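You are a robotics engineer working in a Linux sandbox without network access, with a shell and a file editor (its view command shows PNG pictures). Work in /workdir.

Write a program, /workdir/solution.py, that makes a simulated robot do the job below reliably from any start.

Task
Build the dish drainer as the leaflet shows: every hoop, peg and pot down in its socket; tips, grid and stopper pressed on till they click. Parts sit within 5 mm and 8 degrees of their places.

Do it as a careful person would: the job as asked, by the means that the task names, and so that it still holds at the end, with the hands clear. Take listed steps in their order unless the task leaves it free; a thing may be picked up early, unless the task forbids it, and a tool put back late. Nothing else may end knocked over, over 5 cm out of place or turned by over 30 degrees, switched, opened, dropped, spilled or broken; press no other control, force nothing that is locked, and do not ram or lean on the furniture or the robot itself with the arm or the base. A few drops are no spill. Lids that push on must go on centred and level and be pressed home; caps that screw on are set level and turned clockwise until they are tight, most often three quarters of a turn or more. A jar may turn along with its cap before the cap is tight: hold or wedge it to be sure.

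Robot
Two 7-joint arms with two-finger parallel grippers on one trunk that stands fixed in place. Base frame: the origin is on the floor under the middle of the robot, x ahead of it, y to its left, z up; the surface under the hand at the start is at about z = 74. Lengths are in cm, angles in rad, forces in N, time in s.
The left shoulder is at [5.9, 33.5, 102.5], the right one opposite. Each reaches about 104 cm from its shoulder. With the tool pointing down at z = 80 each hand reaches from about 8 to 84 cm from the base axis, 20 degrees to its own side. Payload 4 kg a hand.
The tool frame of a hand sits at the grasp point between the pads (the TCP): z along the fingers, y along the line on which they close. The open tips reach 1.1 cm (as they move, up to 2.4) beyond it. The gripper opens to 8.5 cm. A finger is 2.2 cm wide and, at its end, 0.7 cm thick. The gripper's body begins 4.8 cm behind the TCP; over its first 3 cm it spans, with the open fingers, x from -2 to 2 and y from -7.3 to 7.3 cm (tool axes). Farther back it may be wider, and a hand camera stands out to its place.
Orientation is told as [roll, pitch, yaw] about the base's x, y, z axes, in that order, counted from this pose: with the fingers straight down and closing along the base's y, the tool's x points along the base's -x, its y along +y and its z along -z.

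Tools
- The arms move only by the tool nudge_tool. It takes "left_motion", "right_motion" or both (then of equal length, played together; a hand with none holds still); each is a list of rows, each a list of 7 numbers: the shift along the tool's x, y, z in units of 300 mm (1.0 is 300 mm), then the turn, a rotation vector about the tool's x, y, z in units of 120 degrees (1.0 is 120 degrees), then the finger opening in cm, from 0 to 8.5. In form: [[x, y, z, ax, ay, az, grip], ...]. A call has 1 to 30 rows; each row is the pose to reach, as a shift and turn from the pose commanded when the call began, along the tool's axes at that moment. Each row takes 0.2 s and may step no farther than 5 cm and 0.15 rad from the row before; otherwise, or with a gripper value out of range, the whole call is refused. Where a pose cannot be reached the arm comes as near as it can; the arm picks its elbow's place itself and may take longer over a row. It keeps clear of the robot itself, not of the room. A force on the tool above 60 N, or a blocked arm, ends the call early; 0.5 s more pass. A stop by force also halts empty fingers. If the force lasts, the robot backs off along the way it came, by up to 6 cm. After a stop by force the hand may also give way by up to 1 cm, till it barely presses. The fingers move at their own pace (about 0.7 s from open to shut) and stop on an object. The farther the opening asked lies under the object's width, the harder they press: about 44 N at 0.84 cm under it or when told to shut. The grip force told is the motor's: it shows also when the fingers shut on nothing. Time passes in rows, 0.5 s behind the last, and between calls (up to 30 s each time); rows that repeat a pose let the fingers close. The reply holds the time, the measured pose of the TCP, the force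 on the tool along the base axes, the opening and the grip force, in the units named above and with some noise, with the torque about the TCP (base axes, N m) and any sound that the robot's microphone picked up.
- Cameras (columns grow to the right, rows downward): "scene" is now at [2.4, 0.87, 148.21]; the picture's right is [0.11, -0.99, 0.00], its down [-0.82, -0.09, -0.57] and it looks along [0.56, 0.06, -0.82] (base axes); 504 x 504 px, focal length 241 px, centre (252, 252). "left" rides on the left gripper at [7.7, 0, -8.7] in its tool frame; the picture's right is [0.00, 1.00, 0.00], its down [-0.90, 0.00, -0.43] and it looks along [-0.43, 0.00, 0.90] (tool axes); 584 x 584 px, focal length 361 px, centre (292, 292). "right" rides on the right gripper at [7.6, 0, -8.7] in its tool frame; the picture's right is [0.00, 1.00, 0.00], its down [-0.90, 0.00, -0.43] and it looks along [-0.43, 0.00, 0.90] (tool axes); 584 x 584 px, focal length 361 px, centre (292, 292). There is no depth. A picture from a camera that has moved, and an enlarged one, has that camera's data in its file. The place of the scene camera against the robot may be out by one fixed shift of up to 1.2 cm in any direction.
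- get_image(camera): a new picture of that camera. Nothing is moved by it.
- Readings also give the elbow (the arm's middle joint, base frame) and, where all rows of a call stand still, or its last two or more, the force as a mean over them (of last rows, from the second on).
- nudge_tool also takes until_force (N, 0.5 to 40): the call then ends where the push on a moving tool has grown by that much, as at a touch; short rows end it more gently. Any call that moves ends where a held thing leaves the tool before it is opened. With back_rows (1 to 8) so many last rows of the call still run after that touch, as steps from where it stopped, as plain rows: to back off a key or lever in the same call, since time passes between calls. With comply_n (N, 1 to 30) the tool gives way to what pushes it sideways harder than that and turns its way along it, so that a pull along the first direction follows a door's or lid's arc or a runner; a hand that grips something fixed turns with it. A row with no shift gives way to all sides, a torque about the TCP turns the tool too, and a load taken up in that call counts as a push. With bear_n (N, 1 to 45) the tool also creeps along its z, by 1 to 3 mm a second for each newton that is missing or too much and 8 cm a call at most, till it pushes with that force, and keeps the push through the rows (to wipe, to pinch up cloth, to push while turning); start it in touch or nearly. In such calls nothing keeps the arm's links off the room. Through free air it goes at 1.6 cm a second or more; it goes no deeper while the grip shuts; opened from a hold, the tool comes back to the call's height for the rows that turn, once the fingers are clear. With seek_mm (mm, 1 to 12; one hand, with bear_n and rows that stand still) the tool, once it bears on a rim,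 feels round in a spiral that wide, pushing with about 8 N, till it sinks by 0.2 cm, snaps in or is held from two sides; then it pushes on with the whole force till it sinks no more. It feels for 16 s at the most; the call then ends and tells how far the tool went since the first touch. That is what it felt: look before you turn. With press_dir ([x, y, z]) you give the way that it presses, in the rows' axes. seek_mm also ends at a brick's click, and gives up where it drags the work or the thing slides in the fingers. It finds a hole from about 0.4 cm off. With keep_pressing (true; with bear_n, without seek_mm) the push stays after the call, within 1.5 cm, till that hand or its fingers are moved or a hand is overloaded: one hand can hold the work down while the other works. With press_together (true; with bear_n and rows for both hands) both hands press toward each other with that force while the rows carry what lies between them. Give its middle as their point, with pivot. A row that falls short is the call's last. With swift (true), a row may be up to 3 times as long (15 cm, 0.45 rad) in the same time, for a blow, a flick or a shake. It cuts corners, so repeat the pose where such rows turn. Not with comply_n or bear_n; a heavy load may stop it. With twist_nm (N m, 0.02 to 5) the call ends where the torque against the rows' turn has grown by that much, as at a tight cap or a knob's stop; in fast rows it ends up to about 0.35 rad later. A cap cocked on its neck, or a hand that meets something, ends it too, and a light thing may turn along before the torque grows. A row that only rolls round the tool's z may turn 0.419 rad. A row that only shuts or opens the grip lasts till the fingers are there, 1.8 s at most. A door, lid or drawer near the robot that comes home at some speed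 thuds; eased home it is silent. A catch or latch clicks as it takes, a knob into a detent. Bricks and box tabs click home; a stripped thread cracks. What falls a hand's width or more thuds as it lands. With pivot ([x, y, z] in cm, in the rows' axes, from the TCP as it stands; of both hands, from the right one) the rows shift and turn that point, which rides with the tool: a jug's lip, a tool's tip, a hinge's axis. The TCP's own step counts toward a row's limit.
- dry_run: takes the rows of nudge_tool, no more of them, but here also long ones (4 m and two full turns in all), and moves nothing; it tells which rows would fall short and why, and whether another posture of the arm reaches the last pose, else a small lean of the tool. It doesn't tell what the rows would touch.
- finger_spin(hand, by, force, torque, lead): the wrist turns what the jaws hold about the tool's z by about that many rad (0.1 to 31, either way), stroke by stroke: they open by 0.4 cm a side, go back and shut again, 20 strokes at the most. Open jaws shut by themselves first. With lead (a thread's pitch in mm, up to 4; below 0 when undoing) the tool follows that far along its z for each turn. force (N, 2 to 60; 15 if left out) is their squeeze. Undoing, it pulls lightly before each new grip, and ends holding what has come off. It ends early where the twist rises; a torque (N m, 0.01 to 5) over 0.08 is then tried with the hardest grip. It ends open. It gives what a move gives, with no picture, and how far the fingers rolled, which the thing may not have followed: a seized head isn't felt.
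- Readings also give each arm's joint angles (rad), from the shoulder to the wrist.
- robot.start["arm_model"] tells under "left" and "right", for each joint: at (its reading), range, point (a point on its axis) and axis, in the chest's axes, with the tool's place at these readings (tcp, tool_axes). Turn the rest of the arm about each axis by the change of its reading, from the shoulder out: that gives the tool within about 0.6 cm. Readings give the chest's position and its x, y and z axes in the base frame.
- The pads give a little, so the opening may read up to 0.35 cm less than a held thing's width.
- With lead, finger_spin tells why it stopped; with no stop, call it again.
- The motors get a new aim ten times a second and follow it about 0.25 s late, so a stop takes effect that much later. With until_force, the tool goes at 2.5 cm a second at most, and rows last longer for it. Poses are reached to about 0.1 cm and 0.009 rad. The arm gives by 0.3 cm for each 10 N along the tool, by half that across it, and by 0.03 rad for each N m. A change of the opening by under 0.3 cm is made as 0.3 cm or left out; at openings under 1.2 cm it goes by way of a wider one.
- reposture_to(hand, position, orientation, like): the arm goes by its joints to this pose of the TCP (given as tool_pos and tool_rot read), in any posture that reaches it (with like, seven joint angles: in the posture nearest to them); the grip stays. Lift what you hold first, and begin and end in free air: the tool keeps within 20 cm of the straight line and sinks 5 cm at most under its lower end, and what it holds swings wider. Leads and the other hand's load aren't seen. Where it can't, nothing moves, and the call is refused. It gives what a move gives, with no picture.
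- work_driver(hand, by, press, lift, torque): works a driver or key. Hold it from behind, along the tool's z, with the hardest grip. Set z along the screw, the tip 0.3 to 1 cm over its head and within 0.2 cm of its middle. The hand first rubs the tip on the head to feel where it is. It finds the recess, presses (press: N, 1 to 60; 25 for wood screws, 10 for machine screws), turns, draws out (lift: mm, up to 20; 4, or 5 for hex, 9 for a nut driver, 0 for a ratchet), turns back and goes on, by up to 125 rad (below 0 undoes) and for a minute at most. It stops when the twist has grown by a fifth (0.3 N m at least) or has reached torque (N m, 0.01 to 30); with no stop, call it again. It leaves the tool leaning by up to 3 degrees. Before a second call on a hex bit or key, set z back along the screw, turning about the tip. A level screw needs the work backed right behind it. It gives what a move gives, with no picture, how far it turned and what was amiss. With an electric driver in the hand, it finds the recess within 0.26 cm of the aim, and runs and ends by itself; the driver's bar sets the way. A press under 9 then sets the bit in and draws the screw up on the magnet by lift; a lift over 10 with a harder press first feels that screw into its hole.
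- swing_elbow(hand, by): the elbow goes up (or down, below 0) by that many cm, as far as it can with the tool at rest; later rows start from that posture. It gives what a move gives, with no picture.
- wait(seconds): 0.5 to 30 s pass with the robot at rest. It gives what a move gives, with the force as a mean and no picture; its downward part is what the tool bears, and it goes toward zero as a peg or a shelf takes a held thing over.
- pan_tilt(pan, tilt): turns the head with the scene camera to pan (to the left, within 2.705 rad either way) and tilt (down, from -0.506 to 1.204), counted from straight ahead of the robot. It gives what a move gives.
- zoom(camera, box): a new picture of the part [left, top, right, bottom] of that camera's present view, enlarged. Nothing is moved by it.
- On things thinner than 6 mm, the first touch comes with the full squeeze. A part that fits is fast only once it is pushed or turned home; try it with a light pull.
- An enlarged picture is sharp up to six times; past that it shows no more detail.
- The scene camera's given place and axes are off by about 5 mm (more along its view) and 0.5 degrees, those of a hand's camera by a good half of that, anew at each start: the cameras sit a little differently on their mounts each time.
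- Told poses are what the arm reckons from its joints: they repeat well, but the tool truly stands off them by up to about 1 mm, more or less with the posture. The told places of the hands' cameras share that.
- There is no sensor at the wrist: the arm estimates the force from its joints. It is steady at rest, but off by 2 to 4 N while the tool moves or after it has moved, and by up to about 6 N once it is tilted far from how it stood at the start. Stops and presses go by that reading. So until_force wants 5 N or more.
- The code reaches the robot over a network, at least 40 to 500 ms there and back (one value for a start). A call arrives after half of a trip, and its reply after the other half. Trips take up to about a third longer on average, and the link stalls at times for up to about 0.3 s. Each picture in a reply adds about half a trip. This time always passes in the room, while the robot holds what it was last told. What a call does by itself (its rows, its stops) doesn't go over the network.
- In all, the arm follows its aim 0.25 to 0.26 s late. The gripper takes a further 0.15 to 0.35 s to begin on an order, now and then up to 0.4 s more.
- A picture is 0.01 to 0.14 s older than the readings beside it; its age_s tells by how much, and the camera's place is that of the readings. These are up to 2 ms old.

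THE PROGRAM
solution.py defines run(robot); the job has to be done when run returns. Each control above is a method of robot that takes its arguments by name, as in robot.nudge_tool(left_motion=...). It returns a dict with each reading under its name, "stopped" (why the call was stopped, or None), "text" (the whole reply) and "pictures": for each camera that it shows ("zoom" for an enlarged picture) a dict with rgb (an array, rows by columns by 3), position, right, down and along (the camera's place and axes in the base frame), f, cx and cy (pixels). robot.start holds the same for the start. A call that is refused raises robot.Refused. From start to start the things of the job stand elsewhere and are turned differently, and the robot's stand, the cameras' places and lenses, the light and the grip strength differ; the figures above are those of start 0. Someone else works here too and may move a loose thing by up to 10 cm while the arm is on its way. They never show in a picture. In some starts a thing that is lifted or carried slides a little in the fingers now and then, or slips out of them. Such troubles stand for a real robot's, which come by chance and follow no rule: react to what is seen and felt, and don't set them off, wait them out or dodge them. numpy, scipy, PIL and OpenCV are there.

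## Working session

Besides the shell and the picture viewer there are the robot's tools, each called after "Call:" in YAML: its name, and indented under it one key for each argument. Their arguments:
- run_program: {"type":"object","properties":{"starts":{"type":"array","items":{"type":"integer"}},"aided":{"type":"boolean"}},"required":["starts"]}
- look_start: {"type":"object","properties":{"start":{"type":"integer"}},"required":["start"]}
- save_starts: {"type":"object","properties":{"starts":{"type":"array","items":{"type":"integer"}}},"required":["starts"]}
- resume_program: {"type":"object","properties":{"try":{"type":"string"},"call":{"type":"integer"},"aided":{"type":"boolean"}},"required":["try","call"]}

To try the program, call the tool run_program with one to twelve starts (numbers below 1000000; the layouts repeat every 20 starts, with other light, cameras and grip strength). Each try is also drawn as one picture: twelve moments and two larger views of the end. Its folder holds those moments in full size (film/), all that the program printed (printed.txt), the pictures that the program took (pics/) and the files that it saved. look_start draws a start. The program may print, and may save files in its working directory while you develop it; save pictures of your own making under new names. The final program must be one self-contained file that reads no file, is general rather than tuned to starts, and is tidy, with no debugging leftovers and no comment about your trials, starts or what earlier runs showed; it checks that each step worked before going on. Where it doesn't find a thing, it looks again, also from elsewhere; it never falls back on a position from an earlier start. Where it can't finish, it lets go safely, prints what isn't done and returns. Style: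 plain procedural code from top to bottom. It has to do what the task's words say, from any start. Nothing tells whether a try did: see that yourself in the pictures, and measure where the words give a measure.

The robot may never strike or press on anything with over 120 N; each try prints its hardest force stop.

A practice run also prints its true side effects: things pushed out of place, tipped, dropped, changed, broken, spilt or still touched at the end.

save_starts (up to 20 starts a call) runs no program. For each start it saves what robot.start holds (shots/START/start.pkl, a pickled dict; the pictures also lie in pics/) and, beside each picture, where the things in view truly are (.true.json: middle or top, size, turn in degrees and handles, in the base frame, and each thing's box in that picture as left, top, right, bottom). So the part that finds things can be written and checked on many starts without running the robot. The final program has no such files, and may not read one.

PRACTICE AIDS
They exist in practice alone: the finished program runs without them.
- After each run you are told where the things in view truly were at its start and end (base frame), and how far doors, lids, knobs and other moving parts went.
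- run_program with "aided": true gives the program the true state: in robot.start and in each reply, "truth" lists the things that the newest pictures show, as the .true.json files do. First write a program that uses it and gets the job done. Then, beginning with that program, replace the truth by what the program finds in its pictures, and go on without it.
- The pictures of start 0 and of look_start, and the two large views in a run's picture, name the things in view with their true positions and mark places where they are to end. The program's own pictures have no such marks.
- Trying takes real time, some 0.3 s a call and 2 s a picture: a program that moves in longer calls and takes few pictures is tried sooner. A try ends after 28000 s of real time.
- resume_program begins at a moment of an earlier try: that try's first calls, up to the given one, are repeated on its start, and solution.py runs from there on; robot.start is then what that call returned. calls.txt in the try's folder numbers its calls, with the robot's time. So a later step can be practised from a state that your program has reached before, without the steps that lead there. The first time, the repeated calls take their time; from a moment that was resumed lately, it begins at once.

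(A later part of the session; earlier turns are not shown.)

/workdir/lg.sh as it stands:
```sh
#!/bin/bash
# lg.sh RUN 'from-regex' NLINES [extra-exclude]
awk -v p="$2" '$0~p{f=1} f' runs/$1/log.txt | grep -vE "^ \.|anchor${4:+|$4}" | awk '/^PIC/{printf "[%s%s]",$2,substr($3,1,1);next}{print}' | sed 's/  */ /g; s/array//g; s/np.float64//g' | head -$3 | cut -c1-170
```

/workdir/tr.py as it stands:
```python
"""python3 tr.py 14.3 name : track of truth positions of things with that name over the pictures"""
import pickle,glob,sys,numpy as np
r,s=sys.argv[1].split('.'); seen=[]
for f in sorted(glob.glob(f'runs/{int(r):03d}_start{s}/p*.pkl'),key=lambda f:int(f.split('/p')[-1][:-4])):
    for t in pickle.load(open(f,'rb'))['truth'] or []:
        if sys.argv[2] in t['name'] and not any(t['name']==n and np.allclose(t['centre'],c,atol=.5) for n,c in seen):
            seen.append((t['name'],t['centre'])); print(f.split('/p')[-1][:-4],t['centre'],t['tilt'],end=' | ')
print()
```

```bash
cd /workdir; ./lg.sh 031_start130 "== .'grid', 0. 0" 26 'fit |elbow|in place|final' | cut -c1-150; grep RESULT runs/031_start130/log.txt; python3 tr.py 31.130 'cutlery grid'; rm -rf v/src_031; cp -r src v/src_031; cat final.py
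```

```text
== ('grid', 0) 0 829.2
[4r][5r][6s]examined grid [0.04, 0.97] [ 42.18 -64.17 74.59] 180 
[7r][8r][9s]examined grid [0.96, 0.95] [ 42.1 -64.18 74.58] 180 
way ('right', True, 6.7, 'lean', ([60., 50.]), 'to', 70)
[10r]before grasp grid [ 0.13 -0.07 -0.01] 0.92 1.0 
== ('grid', 0) 1 874.8
[11r][12r][13s]examined grid [0.87, 0.9] [ 49.78 -54.33 74.6 ] 0 T [-0.12 -0.13 0. ] tilt 0/0
[14r][15r][16s]examined grid [0.91, 0.91] [ 49.8 -54.32 74.6 ] 0 T [-0.1 -0.12 0. ] tilt 0/0
way ('right', False, 1.6, 'lean', ([0., 0.]), 'to', 0)
[17r]before grasp grid [-0.01 0. -0.01] 0.71 1.0 T [-0.1 -0.12 -0. ] tilt 0/0
[18s][19r] carrier [0.84 0.67] T [-0.15 -0.04 -0. ] tilt 0/0
 held grid [0.74, 0.7, 0.65] [ 0.15 0.07 -0.01] 0.02 T [-0.18 -0. -0.13] tilt 1/1
 correction [0.21 0.08 0.03] 0.003
 inserted grid left 0.06
 clicked True -0.05
== ('grid', 0) 2 924.5
[20s][21r]checked ('grid', 0) 0.84 2.0 rise -0.06 T [-0.16 -0.07 -0.09] tilt 0/0
== ('brush pot', 0) 0 924.5
[22r][23r][24s]examined brush pot [0.99, 0.99] [ 67.65 -30.19 78.07] 0 T [-0.05 -0.09 -0.03] tilt 0/0
way ('right', False, 0.1, 'lean', ([0., 0.]), 'to', 0)
[25r]before grasp brush pot [-0.03 0.01 -0.01] 0.9 1.0 T [-0.06 -0.08 -0.03] tilt 0/0
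[26s][27r] held brush pot [0.78, 0.73, 0.68] [ 0.05 0.07 -0.03] 0.01 T [-0.04 -0.01 -0.1 ] tilt 0/0
 correction [0.02 0.06 0.03] 0.003
 inserted brush pot left -0.05
 clicked False -0.05
== ('brush pot', 0) 1 961.5
RESULT OK [] unclicked []
011 [49.9, -54.2, 74.6] 0 | 018 [59.3, -13.6, 86.7] 1 | 020 [59.6, -13.5, 84.3] 0 | 
"""Builds the final solution.py: the sources without their debugging lines."""
import ast, builtins, re, sys
text = "".join(open(f"src/{n}.py").read().rstrip("\n") + "\n" for n in "head motion shapes sight parts plan job".split())
text = re.sub(r'keep\((develop\(.*\)), reply\)', r'\1', text)
out = []
for line in text.split("\n"):
    s = line.strip()
    if re.match(r'(note|trace|summary)\(|(if .*|else): note\(', s) or s.endswith("# dbg"):
        continue
    out.append(line)
text = "\n".join(out)
for a, b in [('t = WORLD["reading"]["time_s"]; r = order(', 'order('), ('score = refit_seated(carrier', 'refit_seated(carrier')]:
    text = text.replace(a, b)
tree = ast.parse(text)
top = {n.name for n in tree.body if isinstance(n, ast.FunctionDef)}
top |= {t.id for n in tree.body if not isinstance(n, ast.FunctionDef) for t in ast.walk(n) if isinstance(t, ast.Name) and isinstance(t.ctx, ast.Store)}
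top |= {(a.asname or a.name) for n in tree.body if isinstance(n, (ast.Import, ast.ImportFrom)) for a in n.names}
used = {t.id for t in ast.walk(tree) if isinstance(t, ast.Name) and isinstance(t.ctx, ast.Load)}
print("unused top:", sorted(top - used - {"run"}))
for f in tree.body:
    if isinstance(f, ast.FunctionDef):
        stores = {t.id for t in ast.walk(f) if isinstance(t, ast.Name) and isinstance(t.ctx, ast.Store)}
        args = {a.arg for a in ast.walk(f) if isinstance(a, ast.arg)} | {g.name for g in ast.walk(f) if isinstance(g, ast.FunctionDef) and g is not f}
        loads = {t.id for t in ast.walk(f) if isinstance(t, ast.Name) and isinstance(t.ctx, ast.Load)}
        if (stores | args) - loads - {"_"}: print("unused in", f.name, (stores | args) - loads - {"_"})
        if loads - stores - args - top - set(dir(builtins)): print("UNDEFINED in", f.name, loads - stores - args - top - set(dir(builtins)))
        if (stores | args) & (top - {"k", "x", "y", "side", "hand", "kind"}): print("shadows in", f.name, (stores | args) & (top - {"k", "x", "y", "side", "hand", "kind"}))
print("long:", [n + 1 for n, l in enumerate(text.split("\n")) if len(l) > 124], "lines", text.count("\n"))
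assert not re.search(r'truth|pickle|open\(|DEBUG|note\(', text.replace("note_grey(", ""))
open(sys.argv[1] if len(sys.argv) > 1 else "solution.py", "w").write(text)
```

```bash
cd /workdir && python3 final.py && cp solution.py v/final_032.py && grep -nE "print\(|#" solution.py | cut -c1-150 | head -50; python3 - <<'EOF'
import re
s=open('/workdir/solution.py').read()
print([ (i+1,l[:80]) for i,l in enumerate(s.split('\n')) if l.rstrip()!=l][:5]); print(re.findall(r'\n\n\n\n',s)[:3])
EOF
free -m
```

```text
unused top: []
shadows in piece_points {'piece'}
shadows in piece_solid {'piece'}
shadows in piece_surface {'piece'}
shadows in part_solids {'piece'}
unused in colour_volume {'layer'}
shadows in hand_points {'clouds'}
UNDEFINED in run {'refusal'}
long: [] lines 2207
24:# The base, with x towards its pot rings. A socket is (middle of its top, inner and outer radius of its top).
34:# The boards that hold the hoops and the pegs, with x away from the robot. A holder is (x, y, radius).
42:# Each kind of part: how many there are, its colour, and the tilts in degrees at which it can lie at rest.
50:# A match above this leaves no doubt about a part of the colour.
52:# The opening of a hollow part: (its height, the way it faces along the axis, inner and outer radius of its rim).
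56:# The leaflet's steps, in order: where each part's foot ends on the base, and how deep each kind goes in.
67:# Where the pads take a part: (its width, the stretch of its height that has this width, the heights to aim at).
72:# The most that a part may lean when it is let go and still fall upright.
76:# ---------------------------------------------------------------- geometry
141:# ---------------------------------------------------------------- arms
201:# ---------------------------------------------------------------- shapes
202:# A piece is a convex body of revolution: (frame, rings), each ring a height and a radius.
203:# A solid is an upright slab with rounded corners: (frame, half sizes of its core, corner radius).
396:# ---------------------------------------------------------------- pictures
475:# ---------------------------------------------------------------- the base
598:# ---------------------------------------------------------------- finding parts
979:# ---------------------------------------------------------------- table, leaflet and boards
1045:# ---------------------------------------------------------------- reach and room
1135:# ---------------------------------------------------------------- travelling
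1320:# ---------------------------------------------------------------- looking
1355:# ---------------------------------------------------------------- choosing grasps
1629:# ---------------------------------------------------------------- getting to know the table
1779:# ---------------------------------------------------------------- taking and letting go
1864:# ---------------------------------------------------------------- seating a part
2201:        print("The robot refused:", refusal)
2207:            print("Not done:", kind, k + 1)
[]
[]
               total        used        free      shared  buff/cache   available
Mem:            3984         433        3298          13         538        3551
Swap:              0           0           0
```

Call:
run_program:
  starts: [1000,1001,1002,1003,1004,1005,1006,1007,1008,1009]
  aided: false

```text
start 1000: the program ran to its end; ended at 702 s after 480 calls; force stops 0; side effects: none; picture: runs/032_start1000/film.png
truly, at the start (base frame, cm): drainer base middle [50.9, 11.0, 75.3], turned -89.0 degrees; tall hoop middle [42.8, 49.5, 80.6], turned -90.0 degrees; tall hoop middle [57.8, 49.6, 80.6], turned -90.0 degrees; tall hoop middle [42.9, 42.0, 80.6], turned -90.0 degrees; low hoop middle [57.9, 42.1, 78.9], turned -90.0 degrees; low hoop middle [42.9, 34.5, 78.9], turned -90.0 degrees; low hoop middle [57.9, 34.6, 78.9], turned -90.0 degrees; glass peg middle [37.8, -24.8, 80.2], turned -92.0 degrees; glass peg middle [44.0, -25.1, 80.2], turned -92.0 degrees; glass peg middle [50.2, -25.3, 80.2], turned -92.0 degrees; cutlery pot middle [71.5, -33.3, 76.7], turned -102.0 degrees; brush pot middle [53.6, -15.4, 78.1], turned 29.0 degrees; peg tip middle [62.3, -14.1, 75.7],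 turned -178.0 degrees; peg tip middle [37.3, -16.4, 75.7], turned -103.0 degrees; peg tip middle [33.7, -32.0, 75.7], turned -97.0 degrees; cutlery grid middle [31.4, -37.5, 75.0], turned 90.0 degrees
truly, at the end (base frame, cm): drainer base middle [50.9, 11.0, 75.3], turned -89.0 degrees; tall hoop middle [54.9, 17.8, 80.5], turned -89.0 degrees; tall hoop middle [54.8, 21.3, 80.5], turned -89.0 degrees; tall hoop middle [54.8, 24.8, 80.5], turned -89.0 degrees; low hoop middle [55.0, 7.3, 78.8], turned -90.0 degrees; low hoop middle [54.9, 10.8, 78.8], turned -90.0 degrees; low hoop middle [54.8, 14.3, 78.8], turned -89.0 degrees; glass peg middle [42.9, 23.4, 80.1], turned -74.0 degrees; glass peg middle [43.1, 15.9, 80.1], turned -47.0 degrees; glass peg middle [43.1, 8.4, 80.1], turned -49.0 degrees; cutlery pot middle [57.8, -0.7, 79.6], turned -14.0 degrees; brush pot middle [49.8, -0.7, 78.0], turned 45.0 degrees; peg tip middle [43.1, 15.9, 85.6], turned -140.0 degrees; peg tip middle [42.9, 23.4, 85.6], turned -60.0 degrees; peg tip middle [43.1, 8.4, 85.6], turned -109.0 degrees; cutlery grid middle [57.8, -0.7, 84.3], turned -3.0 degrees

start 1001: the program ran to its end; ended at 895 s after 529 calls; force stops 0; side effects: none; picture: runs/032_start1001/film.png
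truly, at the start (base frame, cm): drainer base middle [36.9, 3.4, 75.3], turned -86.0 degrees; tall hoop middle [30.6, 45.4, 80.6], turned -88.0 degrees; tall hoop middle [45.6, 45.8, 80.6], turned -88.0 degrees; tall hoop middle [30.8, 37.9, 80.6], turned -88.0 degrees; low hoop middle [45.8, 38.3, 78.9], turned -88.0 degrees; low hoop middle [31.0, 30.4, 78.9], turned -88.0 degrees; low hoop middle [46.0, 30.8, 78.9], turned -88.0 degrees; glass peg middle [27.0, -29.5, 80.2], turned -90.0 degrees; glass peg middle [33.2, -29.5, 80.2], turned -90.0 degrees; glass peg middle [39.4, -29.5, 80.2], turned -90.0 degrees; cutlery pot middle [60.5, -31.6, 76.7], turned 87.0 degrees; brush pot middle [41.4, -21.5, 78.1], turned -63.0 degrees; peg tip middle [21.3, -20.5, 74.9], turned 59.0 degrees; peg tip middle [46.4, -36.1, 75.7], turned 79.0 degrees; peg tip middle [19.5, -25.7, 74.9], turned -133.0 degrees; cutlery grid middle [33.1, -39.8, 75.4], turned 26.0 degrees
truly, at the end (base frame, cm): drainer base middle [36.9, 3.4, 75.3], turned -86.0 degrees; tall hoop middle [40.5, 10.4, 80.5], turned -86.0 degrees; tall hoop middle [40.2, 13.9, 80.5], turned -86.0 degrees; tall hoop middle [40.0, 17.4, 80.5], turned -86.0 degrees; low hoop middle [41.2, -0.1, 78.8], turned -86.0 degrees; low hoop middle [41.0, 3.4, 78.8], turned -86.0 degrees; low hoop middle [40.7, 6.9, 78.8], turned -86.0 degrees; glass peg middle [28.3, 15.3, 80.1], turned -170.0 degrees; glass peg middle [28.8, 7.8, 80.1], turned -52.0 degrees; glass peg middle [29.3, 0.4, 80.1], turned -40.0 degrees; cutlery pot middle [44.5, -7.8, 79.6], turned 77.0 degrees; brush pot middle [36.4, -8.3, 78.0], turned -48.0 degrees; peg tip middle [28.3, 15.3, 85.6], turned 146.0 degrees; peg tip middle [29.3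, 0.4, 85.6], turned 135.0 degrees; peg tip middle [28.8, 7.8, 85.6], turned 46.0 degrees; cutlery grid middle [44.5, -7.8, 84.3], turned 68.0 degrees

start 1002: the program ran to its end; ended at 817 s after 529 calls; force stops 0; side effects: none; picture: runs/032_start1002/film.png
truly, at the start (base frame, cm): drainer base middle [36.3, 1.0, 75.3], turned -177.0 degrees; tall hoop middle [31.1, 45.5, 80.6], turned -93.0 degrees; tall hoop middle [46.1, 44.8, 80.6], turned -93.0 degrees; tall hoop middle [30.8, 38.0, 80.6], turned -93.0 degrees; low hoop middle [45.8, 37.3, 78.9], turned -93.0 degrees; low hoop middle [30.4, 30.5, 78.9], turned -93.0 degrees; low hoop middle [45.4, 29.8, 78.9], turned -93.0 degrees; glass peg middle [27.6, -27.9, 80.2], turned -96.0 degrees; glass peg middle [33.8, -28.6, 80.2], turned -96.0 degrees; glass peg middle [40.0, -29.3, 80.2], turned -96.0 degrees; cutlery pot middle [56.2, -42.0, 79.3], turned 165.0 degrees; brush pot middle [35.4, -17.1, 78.1], turned 87.0 degrees; peg tip middle [22.6, -23.3, 75.3], turned -126.0 degrees; peg tip middle [34.0, -25.1, 75.7], turned 84.0 degrees; peg tip middle [44.3, -29.6, 75.7], turned 158.0 degrees; cutlery grid middle [54.3, -30.0, 75.4], turned 20.0 degrees
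truly, at the end (base frame, cm): drainer base middle [36.3, 1.0, 75.3], turned -177.0 degrees; tall hoop middle [43.3, -2.7, 80.5], turned -177.0 degrees; tall hoop middle [46.8, -2.5, 80.5], turned -177.0 degrees; tall hoop middle [50.3, -2.3, 80.5], turned -177.0 degrees; low hoop middle [32.8, -3.2, 78.8], turned -177.0 degrees; low hoop middle [36.3, -3.1, 78.8], turned -177.0 degrees; low hoop middle [39.8, -2.9, 78.8], turned -177.0 degrees; glass peg middle [33.4, 8.6, 80.1], turned -105.0 degrees; glass peg middle [40.9, 9.0, 80.1], turned -177.0 degrees; glass peg middle [48.3, 9.4, 80.1], turned -55.0 degrees; cutlery pot middle [24.9, -6.4, 79.6], turned -144.0 degrees; brush pot middle [24.5, 1.6, 78.0], turned -164.0 degrees; peg tip middle [40.9, 9.0, 85.6], turned 8.0 degrees; peg tip middle [48.3, 9.4, 85.6], turned 74.0 degrees; peg tip middle [33.4, 8.6, 85.6], turned -150.0 degrees; cutlery grid middle [24.9, -6.4, 84.3], turned 82.0 degrees

start 1003: the program ran to its end; ended at 957 s after 590 calls; force stops 0; side effects: none; picture: runs/032_start1003/film.png
truly, at the start (base frame, cm): drainer base middle [48.3, 1.7, 75.3], turned 173.0 degrees; tall hoop middle [41.3, 38.8, 80.6], turned -94.0 degrees; tall hoop middle [56.2, 37.7, 80.6], turned -94.0 degrees; tall hoop middle [40.7, 31.3, 80.6], turned -94.0 degrees; low hoop middle [55.7, 30.2, 78.9], turned -94.0 degrees; low hoop middle [40.1, 23.8, 78.9], turned -94.0 degrees; low hoop middle [55.1, 22.7, 78.9], turned -94.0 degrees; glass peg middle [35.4, -26.9, 80.2], turned -95.0 degrees; glass peg middle [41.6, -27.4, 80.2], turned -95.0 degrees; glass peg middle [47.8, -27.9, 80.2], turned -95.0 degrees; cutlery pot middle [56.1, -30.1, 79.7], turned -94.0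 degrees; brush pot middle [60.9, -19.8, 78.1], turned 176.0 degrees; peg tip middle [43.7, -16.4, 75.7], turned 9.0 degrees; peg tip middle [47.6, -21.8, 75.7], turned 72.0 degrees; peg tip middle [63.5, -44.9, 75.0], turned -177.0 degrees; cutlery grid middle [45.6, -39.3, 75.4], turned 81.0 degrees
truly, at the end (base frame, cm): drainer base middle [48.3, 1.8, 75.3], turned 173.0 degrees; tall hoop middle [54.6, -3.0, 80.5], turned -7.0 degrees; tall hoop middle [58.1, -3.5, 80.5], turned -7.0 degrees; tall hoop middle [61.5, -3.9, 80.5], turned -6.0 degrees; low hoop middle [44.2, -1.8, 78.8], turned -7.0 degrees; low hoop middle [47.6, -2.2, 78.8], turned -7.0 degrees; low hoop middle [51.1, -2.7, 78.8], turned -7.0 degrees; glass peg middle [46.7, 9.8, 80.1], turned -175.0 degrees; glass peg middle [54.2, 8.9, 80.1], turned -67.0 degrees; glass peg middle [61.6, 8.0, 80.1], turned -80.0 degrees; cutlery pot middle [35.9, -3.6, 79.6], turned -42.0 degrees; brush pot middle [36.8, 4.4, 78.0], turned -146.0 degrees; peg tip middle [61.6, 8.0, 85.6], turned 36.0 degrees; peg tip middle [54.2, 8.9, 85.6], turned 92.0 degrees; peg tip middle [46.7, 9.8, 85.6], turned 76.0 degrees; cutlery grid middle [35.9, -3.6, 84.3], turned 137.0 degrees

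start 1004: the program ran to its end; ended at 754 s after 466 calls; force stops 0; side effects: none; picture: runs/032_start1004/film.png
truly, at the start (base frame, cm): drainer base middle [40.1, 7.9, 75.3], turned -82.0 degrees; tall hoop middle [31.3, 48.4, 80.6], turned -92.0 degrees; tall hoop middle [46.3, 47.8, 80.6], turned -92.0 degrees; tall hoop middle [31.0, 40.9, 80.6], turned -92.0 degrees; low hoop middle [46.0, 40.3, 78.9], turned -92.0 degrees; low hoop middle [30.7, 33.4, 78.9], turned -92.0 degrees; low hoop middle [45.7, 32.8, 78.9], turned -92.0 degrees; glass peg middle [27.8, -27.2, 80.2], turned -85.0 degrees; glass peg middle [34.0, -26.7, 80.2], turned -85.0 degrees; glass peg middle [40.1, -26.2, 80.2], turned -85.0 degrees; cutlery pot middle [52.3, -36.9, 79.7], turned 50.0 degrees; brush pot middle [53.8, -21.2, 78.1], turned 83.0 degrees; peg tip middle [42.3, -21.8, 75.7], turned -34.0 degrees; peg tip middle [37.3, -22.1, 75.7], turned 158.0 degrees; peg tip middle [31.9, -15.0, 75.7], turned -60.0 degrees; cutlery grid middle [41.4, -34.1, 75.4], turned -85.0 degrees
truly, at the end (base frame, cm): drainer base middle [40.1, 7.9, 75.3], turned -82.0 degrees; tall hoop middle [43.1, 15.2, 80.5], turned -82.0 degrees; tall hoop middle [42.5, 18.7, 80.5], turned -82.0 degrees; tall hoop middle [42.0, 22.2, 80.5], turned -82.0 degrees; low hoop middle [44.6, 4.9, 78.8], turned -82.0 degrees; low hoop middle [44.1, 8.3, 78.8], turned -82.0 degrees; low hoop middle [43.5, 11.7, 78.8], turned -82.0 degrees; glass peg middle [32.7, 4.3, 80.1], turned -92.0 degrees; glass peg middle [30.5, 19.1, 80.1], turned -161.0 degrees; glass peg middle [31.6, 11.7, 80.1], turned -26.0 degrees; cutlery pot middle [48.5, -2.7, 79.6], turned 96.0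 degrees; brush pot middle [40.6, -3.8, 78.0], turned 112.0 degrees; peg tip middle [32.7, 4.3, 85.6], turned 7.0 degrees; peg tip middle [31.6, 11.7, 85.6], turned -165.0 degrees; peg tip middle [30.5, 19.1, 85.6], turned -162.0 degrees; cutlery grid middle [48.5, -2.7, 84.3], turned -24.0 degrees

start 1005: the program ran to its end; ended at 877 s after 533 calls; force stops 0; side effects: none; picture: runs/032_start1005/film.png
truly, at the start (base frame, cm): drainer base middle [61.7, 9.1, 75.3], turned -96.0 degrees; tall hoop middle [51.0, 49.4, 80.6], turned -89.0 degrees; tall hoop middle [66.0, 49.7, 80.6], turned -89.0 degrees; tall hoop middle [51.1, 41.9, 80.6], turned -89.0 degrees; low hoop middle [66.1, 42.2, 78.9], turned -89.0 degrees; low hoop middle [51.3, 34.4, 78.9], turned -89.0 degrees; low hoop middle [66.3, 34.7, 78.9], turned -89.0 degrees; glass peg middle [46.6, -24.7, 80.2], turned -87.0 degrees; glass peg middle [52.8, -24.4, 80.2], turned -87.0 degrees; glass peg middle [59.0, -24.1, 80.2], turned -87.0 degrees; cutlery pot middle [69.9, -34.0, 79.7], turned 142.0 degrees; brush pot middle [66.0, -17.3, 78.1], turned 115.0 degrees; peg tip middle [47.6, -13.0, 75.7], turned 84.0 degrees; peg tip middle [44.2, -17.8, 75.7], turned -120.0 degrees; peg tip middle [76.6, -13.1, 74.9], turned 98.0 degrees; cutlery grid middle [56.0, -37.3, 75.2], turned -111.0 degrees
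truly, at the end (base frame, cm): drainer base middle [61.7, 9.1, 75.3], turned -96.0 degrees; tall hoop middle [66.4, 15.4, 80.5], turned -96.0 degrees; tall hoop middle [66.8, 18.9, 80.5], turned -96.0 degrees; tall hoop middle [67.2, 22.4, 80.5], turned -96.0 degrees; low hoop middle [65.4, 5.0, 78.8], turned -96.0 degrees; low hoop middle [65.7, 8.5, 78.8], turned -96.0 degrees; low hoop middle [66.1, 12.0, 78.8], turned -96.0 degrees; glass peg middle [53.7, 7.4, 80.1], turned -57.0 degrees; glass peg middle [54.5, 14.9, 80.1], turned -51.0 degrees; glass peg middle [55.3, 22.3, 80.1], turned -62.0 degrees; cutlery pot middle [67.3, -3.2, 79.6], turned -153.0 degrees; brush pot middle [59.3, -2.4, 78.0], turned 92.0 degrees; peg tip middle [55.3, 22.3, 85.6], turned 113.0 degrees; peg tip middle [54.5, 14.9, 85.6], turned -94.0 degrees; peg tip middle [53.7, 7.4, 85.6], turned -105.0 degrees; cutlery grid middle [67.3, -3.2, 84.3], turned -13.0 degrees

start 1006: the program ran to its end; ended at 657 s after 436 calls; force stops 0; side effects: none; picture: runs/032_start1006/film.png
truly, at the start (base frame, cm): drainer base middle [48.1, 7.4, 75.3], turned 2.0 degrees; tall hoop middle [42.2, 43.4, 80.6], turned -89.0 degrees; tall hoop middle [57.2, 43.6, 80.6], turned -89.0 degrees; tall hoop middle [42.3, 35.9, 80.6], turned -89.0 degrees; low hoop middle [57.3, 36.1, 78.9], turned -89.0 degrees; low hoop middle [42.4, 28.4, 78.9], turned -89.0 degrees; low hoop middle [57.4, 28.6, 78.9], turned -89.0 degrees; glass peg middle [37.4, -25.8, 80.2], turned -87.0 degrees; glass peg middle [43.6, -25.4, 80.2], turned -87.0 degrees; glass peg middle [49.8, -25.1, 80.2], turned -87.0 degrees; cutlery pot middle [56.3, -32.9, 79.7], turned -170.0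 degrees; brush pot middle [58.5, -13.9, 78.1], turned 162.0 degrees; peg tip middle [39.1, -29.1, 75.7], turned 3.0 degrees; peg tip middle [35.6, -35.1, 75.7], turned -42.0 degrees; peg tip middle [47.3, -14.9, 75.7], turned 64.0 degrees; cutlery grid middle [46.9, -37.8, 75.3], turned 3.0 degrees
truly, at the end (base frame, cm): drainer base middle [48.1, 7.4, 75.3], turned 2.0 degrees; tall hoop middle [37.7, 11.1, 80.5], turned -178.0 degrees; tall hoop middle [41.2, 11.2, 80.5], turned -178.0 degrees; tall hoop middle [34.2, 10.9, 80.5], turned -178.0 degrees; low hoop middle [51.7, 11.5, 78.8], turned -178.0 degrees; low hoop middle [44.7, 11.3, 78.8], turned -178.0 degrees; low hoop middle [48.2, 11.4, 78.8], turned -178.0 degrees; glass peg middle [35.9, -0.9, 80.1], turned -59.0 degrees; glass peg middle [43.3, -0.6, 80.1], turned -54.0 degrees; glass peg middle [50.9, -0.4, 80.1], turned -55.0 degrees; cutlery pot middle [59.6, 14.5, 79.6], turned -79.0 degrees; brush pot middle [59.9, 6.5, 78.0], turned 176.0 degrees; peg tip middle [43.3, -0.6, 85.6], turned 31.0 degrees; peg tip middle [50.9, -0.4, 85.6], turned -8.0 degrees; peg tip middle [35.9, -0.9, 85.6], turned 89.0 degrees; cutlery grid middle [59.6, 14.5, 84.3], turned 139.0 degrees

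start 1007: the program ran to its end; ended at 718 s after 497 calls; force stops 0; side effects: none; picture: runs/032_start1007/film.png
truly, at the start (base frame, cm): drainer base middle [57.7, 2.7, 75.3], turned -88.0 degrees; tall hoop middle [50.9, 42.1, 80.6], turned -88.0 degrees; tall hoop middle [65.9, 42.7, 80.6], turned -88.0 degrees; tall hoop middle [51.3, 34.6, 80.6], turned -88.0 degrees; low hoop middle [66.2, 35.2, 78.9], turned -88.0 degrees; low hoop middle [51.6, 27.1, 78.9], turned -88.0 degrees; low hoop middle [66.6, 27.7, 78.9], turned -88.0 degrees; glass peg middle [46.6, -30.0, 80.2], turned -90.0 degrees; glass peg middle [52.8, -30.1, 80.2], turned -90.0 degrees; glass peg middle [59.0, -30.1, 80.2], turned -90.0 degrees; cutlery pot middle [42.7, -37.3, 79.7], turned -78.0 degrees; brush pot middle [65.0, -25.7, 78.1], turned 143.0 degrees; peg tip middle [73.8, -19.8, 75.7], turned -91.0 degrees; peg tip middle [77.9, -24.9, 74.9], turned -124.0 degrees; cutlery grid middle [58.4, -39.4, 75.4], turned -49.0 degrees; drain stopper middle [75.9, -30.7, 75.3], turned 179.0 degrees
truly, at the end (base frame, cm): drainer base middle [57.7, 2.7, 75.3], turned -88.0 degrees; tall hoop middle [61.5, 9.6, 80.5], turned -88.0 degrees; tall hoop middle [61.4, 13.1, 80.5], turned -88.0 degrees; tall hoop middle [61.3, 16.6, 80.5], turned -88.0 degrees; low hoop middle [61.8, -0.9, 78.8], turned -88.0 degrees; low hoop middle [61.7, 2.6, 78.8], turned -88.0 degrees; low hoop middle [61.6, 6.1, 78.8], turned -88.0 degrees; glass peg middle [49.5, 14.9, 80.1], turned -23.0 degrees; glass peg middle [49.7, 7.4, 80.1], turned -50.0 degrees; glass peg middle [50.0, -0.1, 80.1], turned -57.0 degrees; cutlery pot middle [64.9, -8.7, 79.6], turned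 -48.0 degrees; brush pot middle [56.9, -9.0, 78.0], turned 165.0 degrees; peg tip middle [50.0, -0.1, 85.6], turned -163.0 degrees; peg tip middle [49.5, 14.9, 85.6], turned -33.0 degrees; peg tip middle [49.7, 7.4, 85.6], turned 154.0 degrees; cutlery grid middle [64.9, -8.7, 84.3], turned -23.0 degrees

start 1008: the program ran to its end; ended at 851 s after 475 calls; force stops 0; side effects: none; picture: runs/032_start1008/film.png
truly, at the start (base frame, cm): drainer base middle [48.4, 5.0, 75.3], turned -89.0 degrees; tall hoop middle [41.4, 47.0, 80.6], turned -94.0 degrees; tall hoop middle [56.3, 46.0, 80.6], turned -94.0 degrees; tall hoop middle [40.8, 39.6, 80.6], turned -94.0 degrees; low hoop middle [55.8, 38.5, 78.9], turned -94.0 degrees; low hoop middle [40.3, 32.1, 78.9], turned -94.0 degrees; low hoop middle [55.3, 31.0, 78.9], turned -94.0 degrees; glass peg middle [38.0, -27.2, 80.2], turned -86.0 degrees; glass peg middle [44.2, -26.9, 80.2], turned -86.0 degrees; glass peg middle [50.4, -26.5, 80.2], turned -86.0 degrees; cutlery pot middle [64.9, -24.5, 79.7], turned -43.0 degrees; brush pot middle [40.0, -37.8, 78.1], turned 65.0 degrees; peg tip middle [57.9, -20.1, 75.7], turned -101.0 degrees; peg tip middle [59.3, -16.1, 75.7], turned -66.0 degrees; peg tip middle [40.6, -31.4, 75.7], turned -133.0 degrees; cutlery grid middle [57.8, -37.6, 75.4], turned -58.0 degrees
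truly, at the end (base frame, cm): drainer base middle [48.5, 5.0, 75.3], turned -89.0 degrees; tall hoop middle [52.3, 11.9, 80.5], turned -89.0 degrees; tall hoop middle [52.3, 15.4, 80.5], turned -89.0 degrees; tall hoop middle [52.2, 18.9, 80.5], turned -89.0 degrees; low hoop middle [52.6, 1.4, 78.8], turned -88.0 degrees; low hoop middle [52.5, 4.9, 78.8], turned -89.0 degrees; low hoop middle [52.3, 8.4, 78.8], turned -89.0 degrees; glass peg middle [40.5, 9.8, 80.1], turned -43.0 degrees; glass peg middle [40.3, 17.3, 80.1], turned -44.0 degrees; glass peg middle [40.7, 2.3, 80.1], turned -46.0 degrees; cutlery pot middle [55.6, -6.6, 79.6], turned -25.0 degrees; brush pot middle [47.6, -6.7, 78.0], turned 93.0 degrees; peg tip middle [40.5, 9.8, 85.6], turned -64.0 degrees; peg tip middle [40.3, 17.3, 85.6], turned -22.0 degrees; peg tip middle [40.7, 2.3, 85.6], turned -90.0 degrees; cutlery grid middle [55.6, -6.6, 84.3], turned -37.0 degrees

start 1009: the program ran to its end; ended at 793 s after 542 calls; force stops 0; side effects: none; picture: runs/032_start1009/film.png
truly, at the start (base frame, cm): drainer base middle [42.5, 14.7, 75.3], turned -90.0 degrees; tall hoop middle [30.1, 52.8, 80.6], turned -87.0 degrees; tall hoop middle [45.1, 53.6, 80.6], turned -87.0 degrees; tall hoop middle [30.5, 45.3, 80.6], turned -87.0 degrees; low hoop middle [45.5, 46.1, 78.9], turned -87.0 degrees; low hoop middle [30.8, 37.8, 78.9], turned -87.0 degrees; low hoop middle [45.8, 38.6, 78.9], turned -87.0 degrees; glass peg middle [27.7, -20.3, 80.2], turned -89.0 degrees; glass peg middle [33.9, -20.1, 80.2], turned -89.0 degrees; glass peg middle [40.1, -20.0, 80.2], turned -89.0 degrees; cutlery pot middle [61.9, -20.1, 76.7], turned -89.0 degrees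; brush pot middle [28.8, -11.3, 78.1], turned -57.0 degrees; peg tip middle [29.0, -31.3, 75.7], turned -65.0 degrees; peg tip middle [47.0, -3.8, 75.0], turned 90.0 degrees; peg tip middle [44.2, -17.3, 75.7], turned 149.0 degrees; cutlery grid middle [37.1, -27.6, 75.4], turned -82.0 degrees
truly, at the end (base frame, cm): drainer base middle [42.6, 14.7, 75.3], turned -89.0 degrees; tall hoop middle [46.5, 21.5, 80.5], turned -89.0 degrees; tall hoop middle [46.4, 25.0, 80.5], turned -89.0 degrees; tall hoop middle [46.5, 28.5, 80.5], turned -89.0 degrees; low hoop middle [46.6, 11.0, 78.8], turned -90.0 degrees; low hoop middle [46.6, 14.5, 78.8], turned -89.0 degrees; low hoop middle [46.5, 18.0, 78.8], turned -89.0 degrees; glass peg middle [34.8, 12.1, 80.1], turned -108.0 degrees; glass peg middle [34.6, 27.0, 80.1], turned -168.0 degrees; glass peg middle [34.7, 19.5, 80.1], turned -35.0 degrees; cutlery pot middle [49.4, 3.0, 79.6], turned -152.0 degrees; brush pot middle [41.4, 3.1, 78.0], turned -67.0 degrees; peg tip middle [34.8, 12.1, 85.6], turned -105.0 degrees; peg tip middle [34.6, 27.0, 85.6], turned 92.0 degrees; peg tip middle [34.7, 19.5, 85.6], turned -177.0 degrees; cutlery grid middle [49.4, 3.0, 84.3], turned -57.0 degrees
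```

```bash
cd /workdir; for s in runs/032_*; do echo "$s: $(wc -c < $s/printed.txt) $(head -c 200 $s/printed.txt)"; done; ls runs/032_start1000 runs/032_start1000/film; ls runs/032_start1000/pics | tail -5; ls runs/032_start1000/pics | wc -l; tail -4 runs/032_start1000/calls.txt; cmp solution.py v/final_032.py && echo same
```

```text
runs/032_start1000: 0 
runs/032_start1001: 0 
runs/032_start1002: 0 
runs/032_start1003: 0 
runs/032_start1004: 0 
runs/032_start1005: 0 
runs/032_start1006: 0 
runs/032_start1007: 0 
runs/032_start1008: 0 
runs/032_start1009: 0 
runs/032_start1000:
calls.txt
film
film.png
pics
printed.txt
solution.py

runs/032_start1000/film:
00_0s.png
01_25s.png
02_52s.png
03_75s.png
04_114s.png
05_161s.png
06_210s.png
07_299s.png
08_375s.png
09_467s.png
10_640s.png
11_702s.png
521_zoom.png
522_zoom.json
522_zoom.png
525_zoom.json
525_zoom.png
308
477 696.6 s zoom
478 699.7 s nudge_tool
479 701.9 s nudge_tool
480 702.0 s zoom
same
```

View /workdir/runs/032_start1003/film.png

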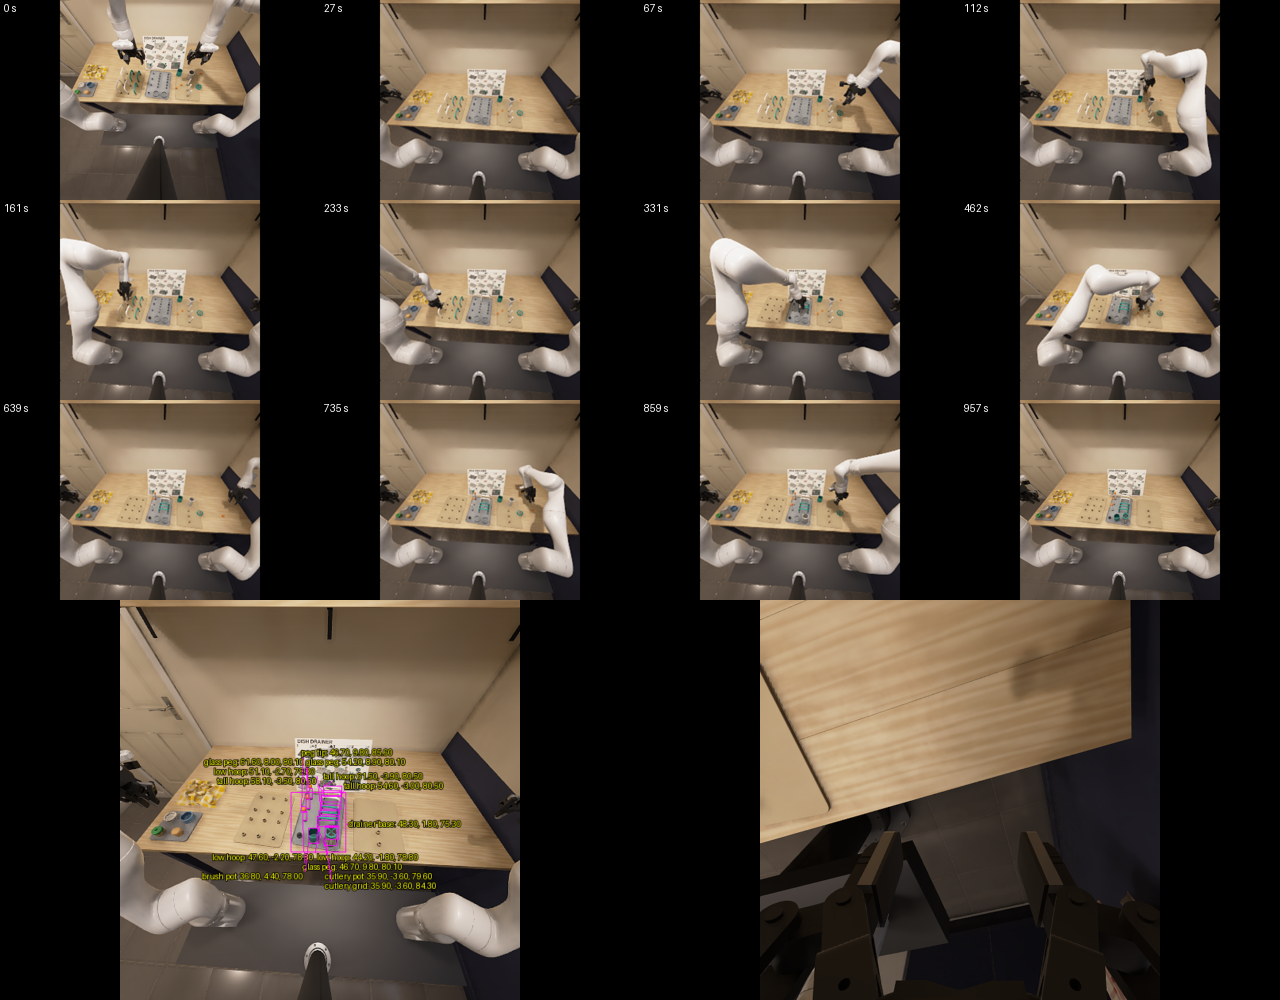

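```bash
cd /workdir && cat > lastpics.py <<'EOF'
import sys,glob,cv2,numpy as np
ims=[]
for run in sorted(glob.glob(f'runs/{sys.argv[1]}_*')):
    f=sorted(glob.glob(run+'/pics/*.png'),key=lambda f:int(f.split('/')[-1].split('_')[0]))[-1]
    im=cv2.resize(cv2.imread(f),(385,385),interpolation=cv2.INTER_AREA); cv2.putText(im,run.split('start')[1],(3,18),0,.6,(0,255,255),2); ims.append(im)
ims+=[ims[0]*0]*(-len(ims)%4)
cv2.imwrite('v/m.png',np.vstack([np.hstack(ims[i:i+4]) for i in range(0,len(ims),4)]))
EOF
python3 lastpics.py 032; cat runs/032_start1000/pics/525_zoom.json | cut -c1-600; cut -d' ' -f4- runs/032_start1000/calls.txt | sort | uniq -c
```

```text
{"position": [2.89, 0.42, 148.75], "right": [0.0497, -0.9988, 0.0], "down": [-0.7836, -0.039, -0.6201], "along": [0.6193, 0.0308, -0.7845], "f": 1067.5, "cx": 361.5, "cy": 170.8, "age_s": 0.029}
     17 dry_run
     12 get_image
    302 nudge_tool
      3 pan_tilt
      1 reposture_to
      6 swing_elbow
    139 zoom
```

View /workdir/v/m.png

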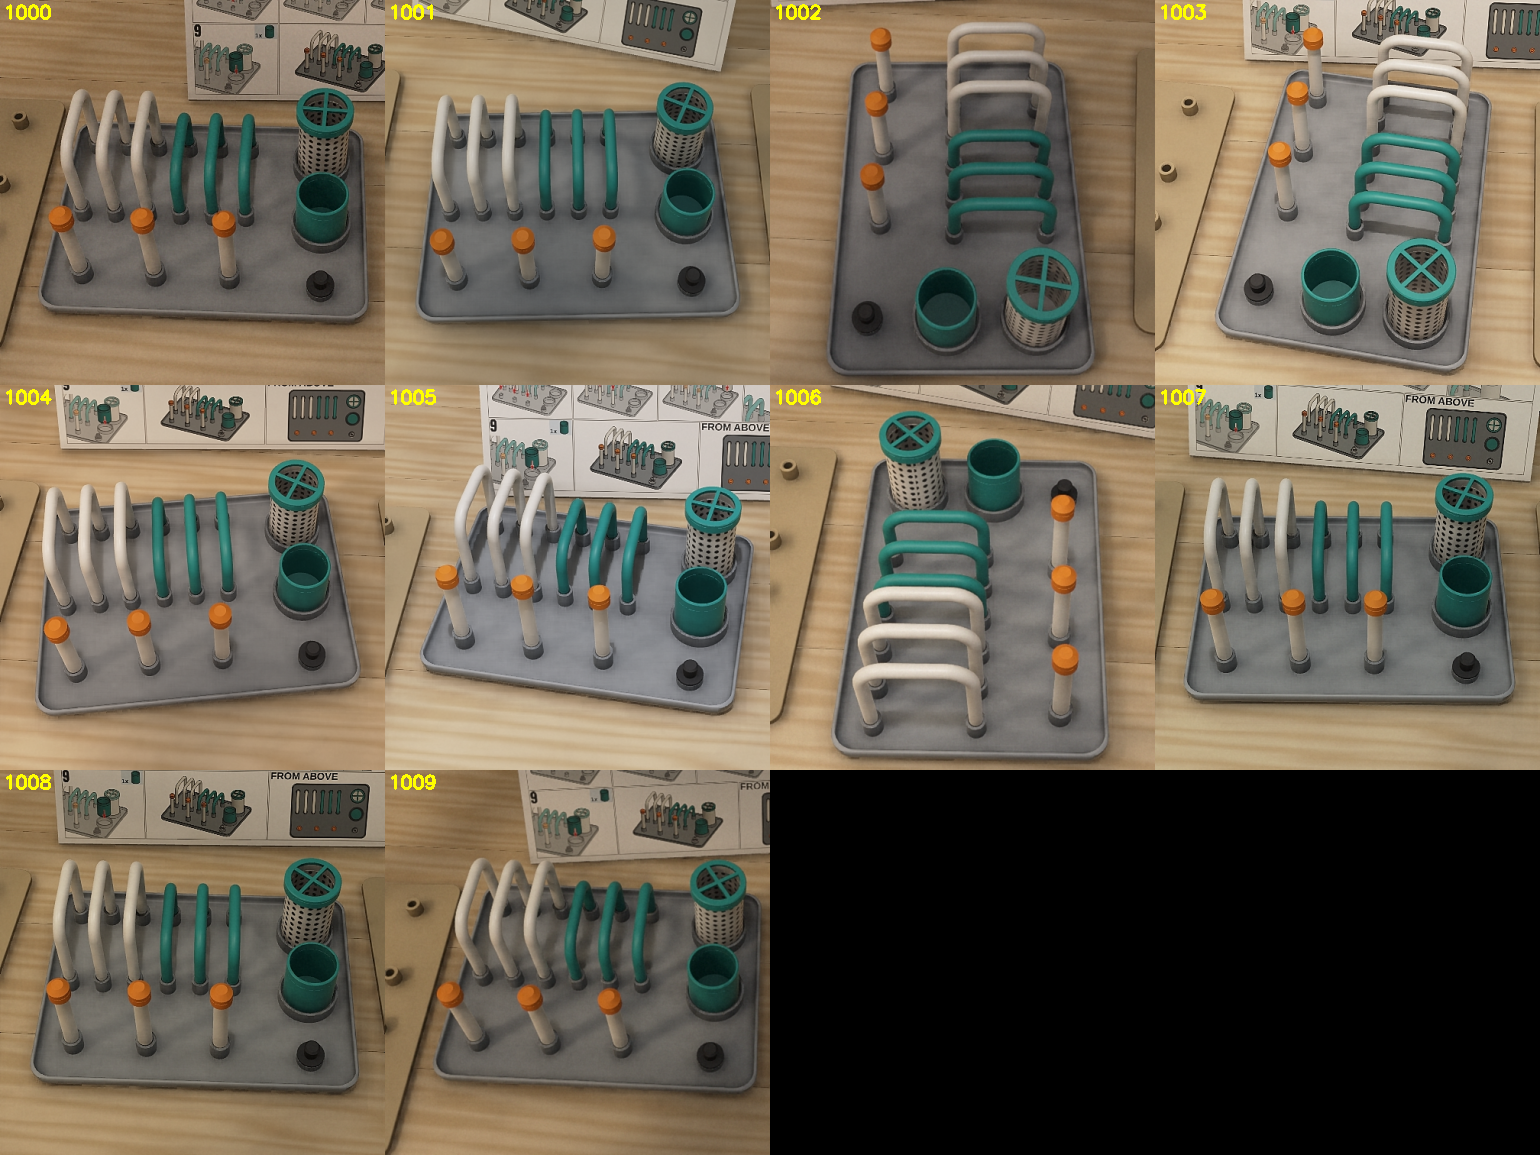

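```bash
cd /workdir && cat > hunts.py <<'EOF'
import sys,glob,re
for run in sorted(glob.glob(f'runs/{sys.argv[1]}_*')):
    C=[l.split() for l in open(run+'/calls.txt')]
    s=''.join({'zoom':'z','get_image':'g','nudge_tool':'n','dry_run':'d'}.get(c[3],'o') for c in C)
    print(run[5:], 'searches at', [(C[m.start()][0],C[m.start()][1]) for m in re.finditer('[zg]{8,}',s)][1:], 'plans', s.count('d'))
EOF
python3 hunts.py 032; python3 hunts.py 028; python3 sm.py 028 | sed -E 's/( h){3,}/ hhh/g' | grep -oE "^[0-9_a-z]+|LOST [a-z ]+|MISS[a-z ]*" | tr '\n' ' ' | cut -c1-700
```

```text
032_start1000 searches at [('60', '113.4')] plans 17
032_start1001 searches at [] plans 20
032_start1002 searches at [] plans 24
032_start1003 searches at [('395', '658.4')] plans 26
032_start1004 searches at [('391', '648.5')] plans 17
032_start1005 searches at [] plans 20
032_start1006 searches at [] plans 16
032_start1007 searches at [] plans 19
032_start1008 searches at [('399', '729.0')] plans 17
032_start1009 searches at [('432', '649.5')] plans 21
028_start111 searches at [('334', '544.9')] plans 18
028_start112 searches at [('265', '430.0')] plans 20
028_start113 searches at [] plans 16
028_start114 searches at [('401', '706.7')] plans 20
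028_start115 searches at [] plans 16
028_start116 searches at [] plans 19
028_start117 searches at [] plans 21
028_start118 searches at [] plans 22
028_start119 searches at [('156', '261.9')] plans 18
028_start122 searches at [] plans 23
028_start130 searches at [('388', '626.9'), ('473', '746.3'), ('732', '1152.1')] plans 32
028_start111 028_start112 MISS h i  028_start113 028_start114 MISS h i 028_start115 028_start116 028_start117 028_start118 028_start119 028_start122 MISS i  MISS i  028_start130 MISS  MISS dry  
```

```bash
cd /workdir && cat > huntpics.py <<'EOF'
import sys,glob,re,cv2,numpy as np
rows=[]
for run in sorted(glob.glob(f'runs/{sys.argv[1]}_*')):
    C=[l.split() for l in open(run+'/calls.txt')]
    s=''.join({'zoom':'z','get_image':'g','nudge_tool':'n','dry_run':'d'}.get(c[3],'o') for c in C)
    F=sorted(glob.glob(run+'/pics/*.png'),key=lambda f:int(f.split('/')[-1].split('_')[0]))
    extra=len(F)-len(re.findall('[zg]',s))
    for m in list(re.finditer('[zg]{8,}',s))[1:]:
        k=len(re.findall('[zg]',s[:m.start()]))+extra; e=k+len(m.group())
        ims=[]
        for j in (k-4,k-3,k-2,k-1,e,e+1):
            im=cv2.resize(cv2.imread(F[j]),(230,230),interpolation=cv2.INTER_AREA); cv2.putText(im,run.split('start')[1]+(' before' if j<k else ' after'),(3,16),0,.5,(0,255,255),2); ims.append(im)
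        rows.append(np.hstack(ims)); print(run,extra,s[m.start()-16:m.end()+6])
cv2.imwrite('v/m.png',np.vstack(rows))
EOF
python3 huntpics.py 032
```

```text
runs/032_start1000 3 ngngngngnznnznznzzzzzzzzgznznzzn
runs/032_start1003 3 nnzzdnznnnnonnnnzzzzzzzzgznznnzz
runs/032_start1004 3 nznzzdnznnnnnnnnzzzzzzzzgznznzzd
runs/032_start1008 3 nzzdnznnnnnnnnnnzzzzzzzzgznznzzd
runs/032_start1009 3 znnzzdnznnnnnnnnzzzzzzzzgznznzzd
```

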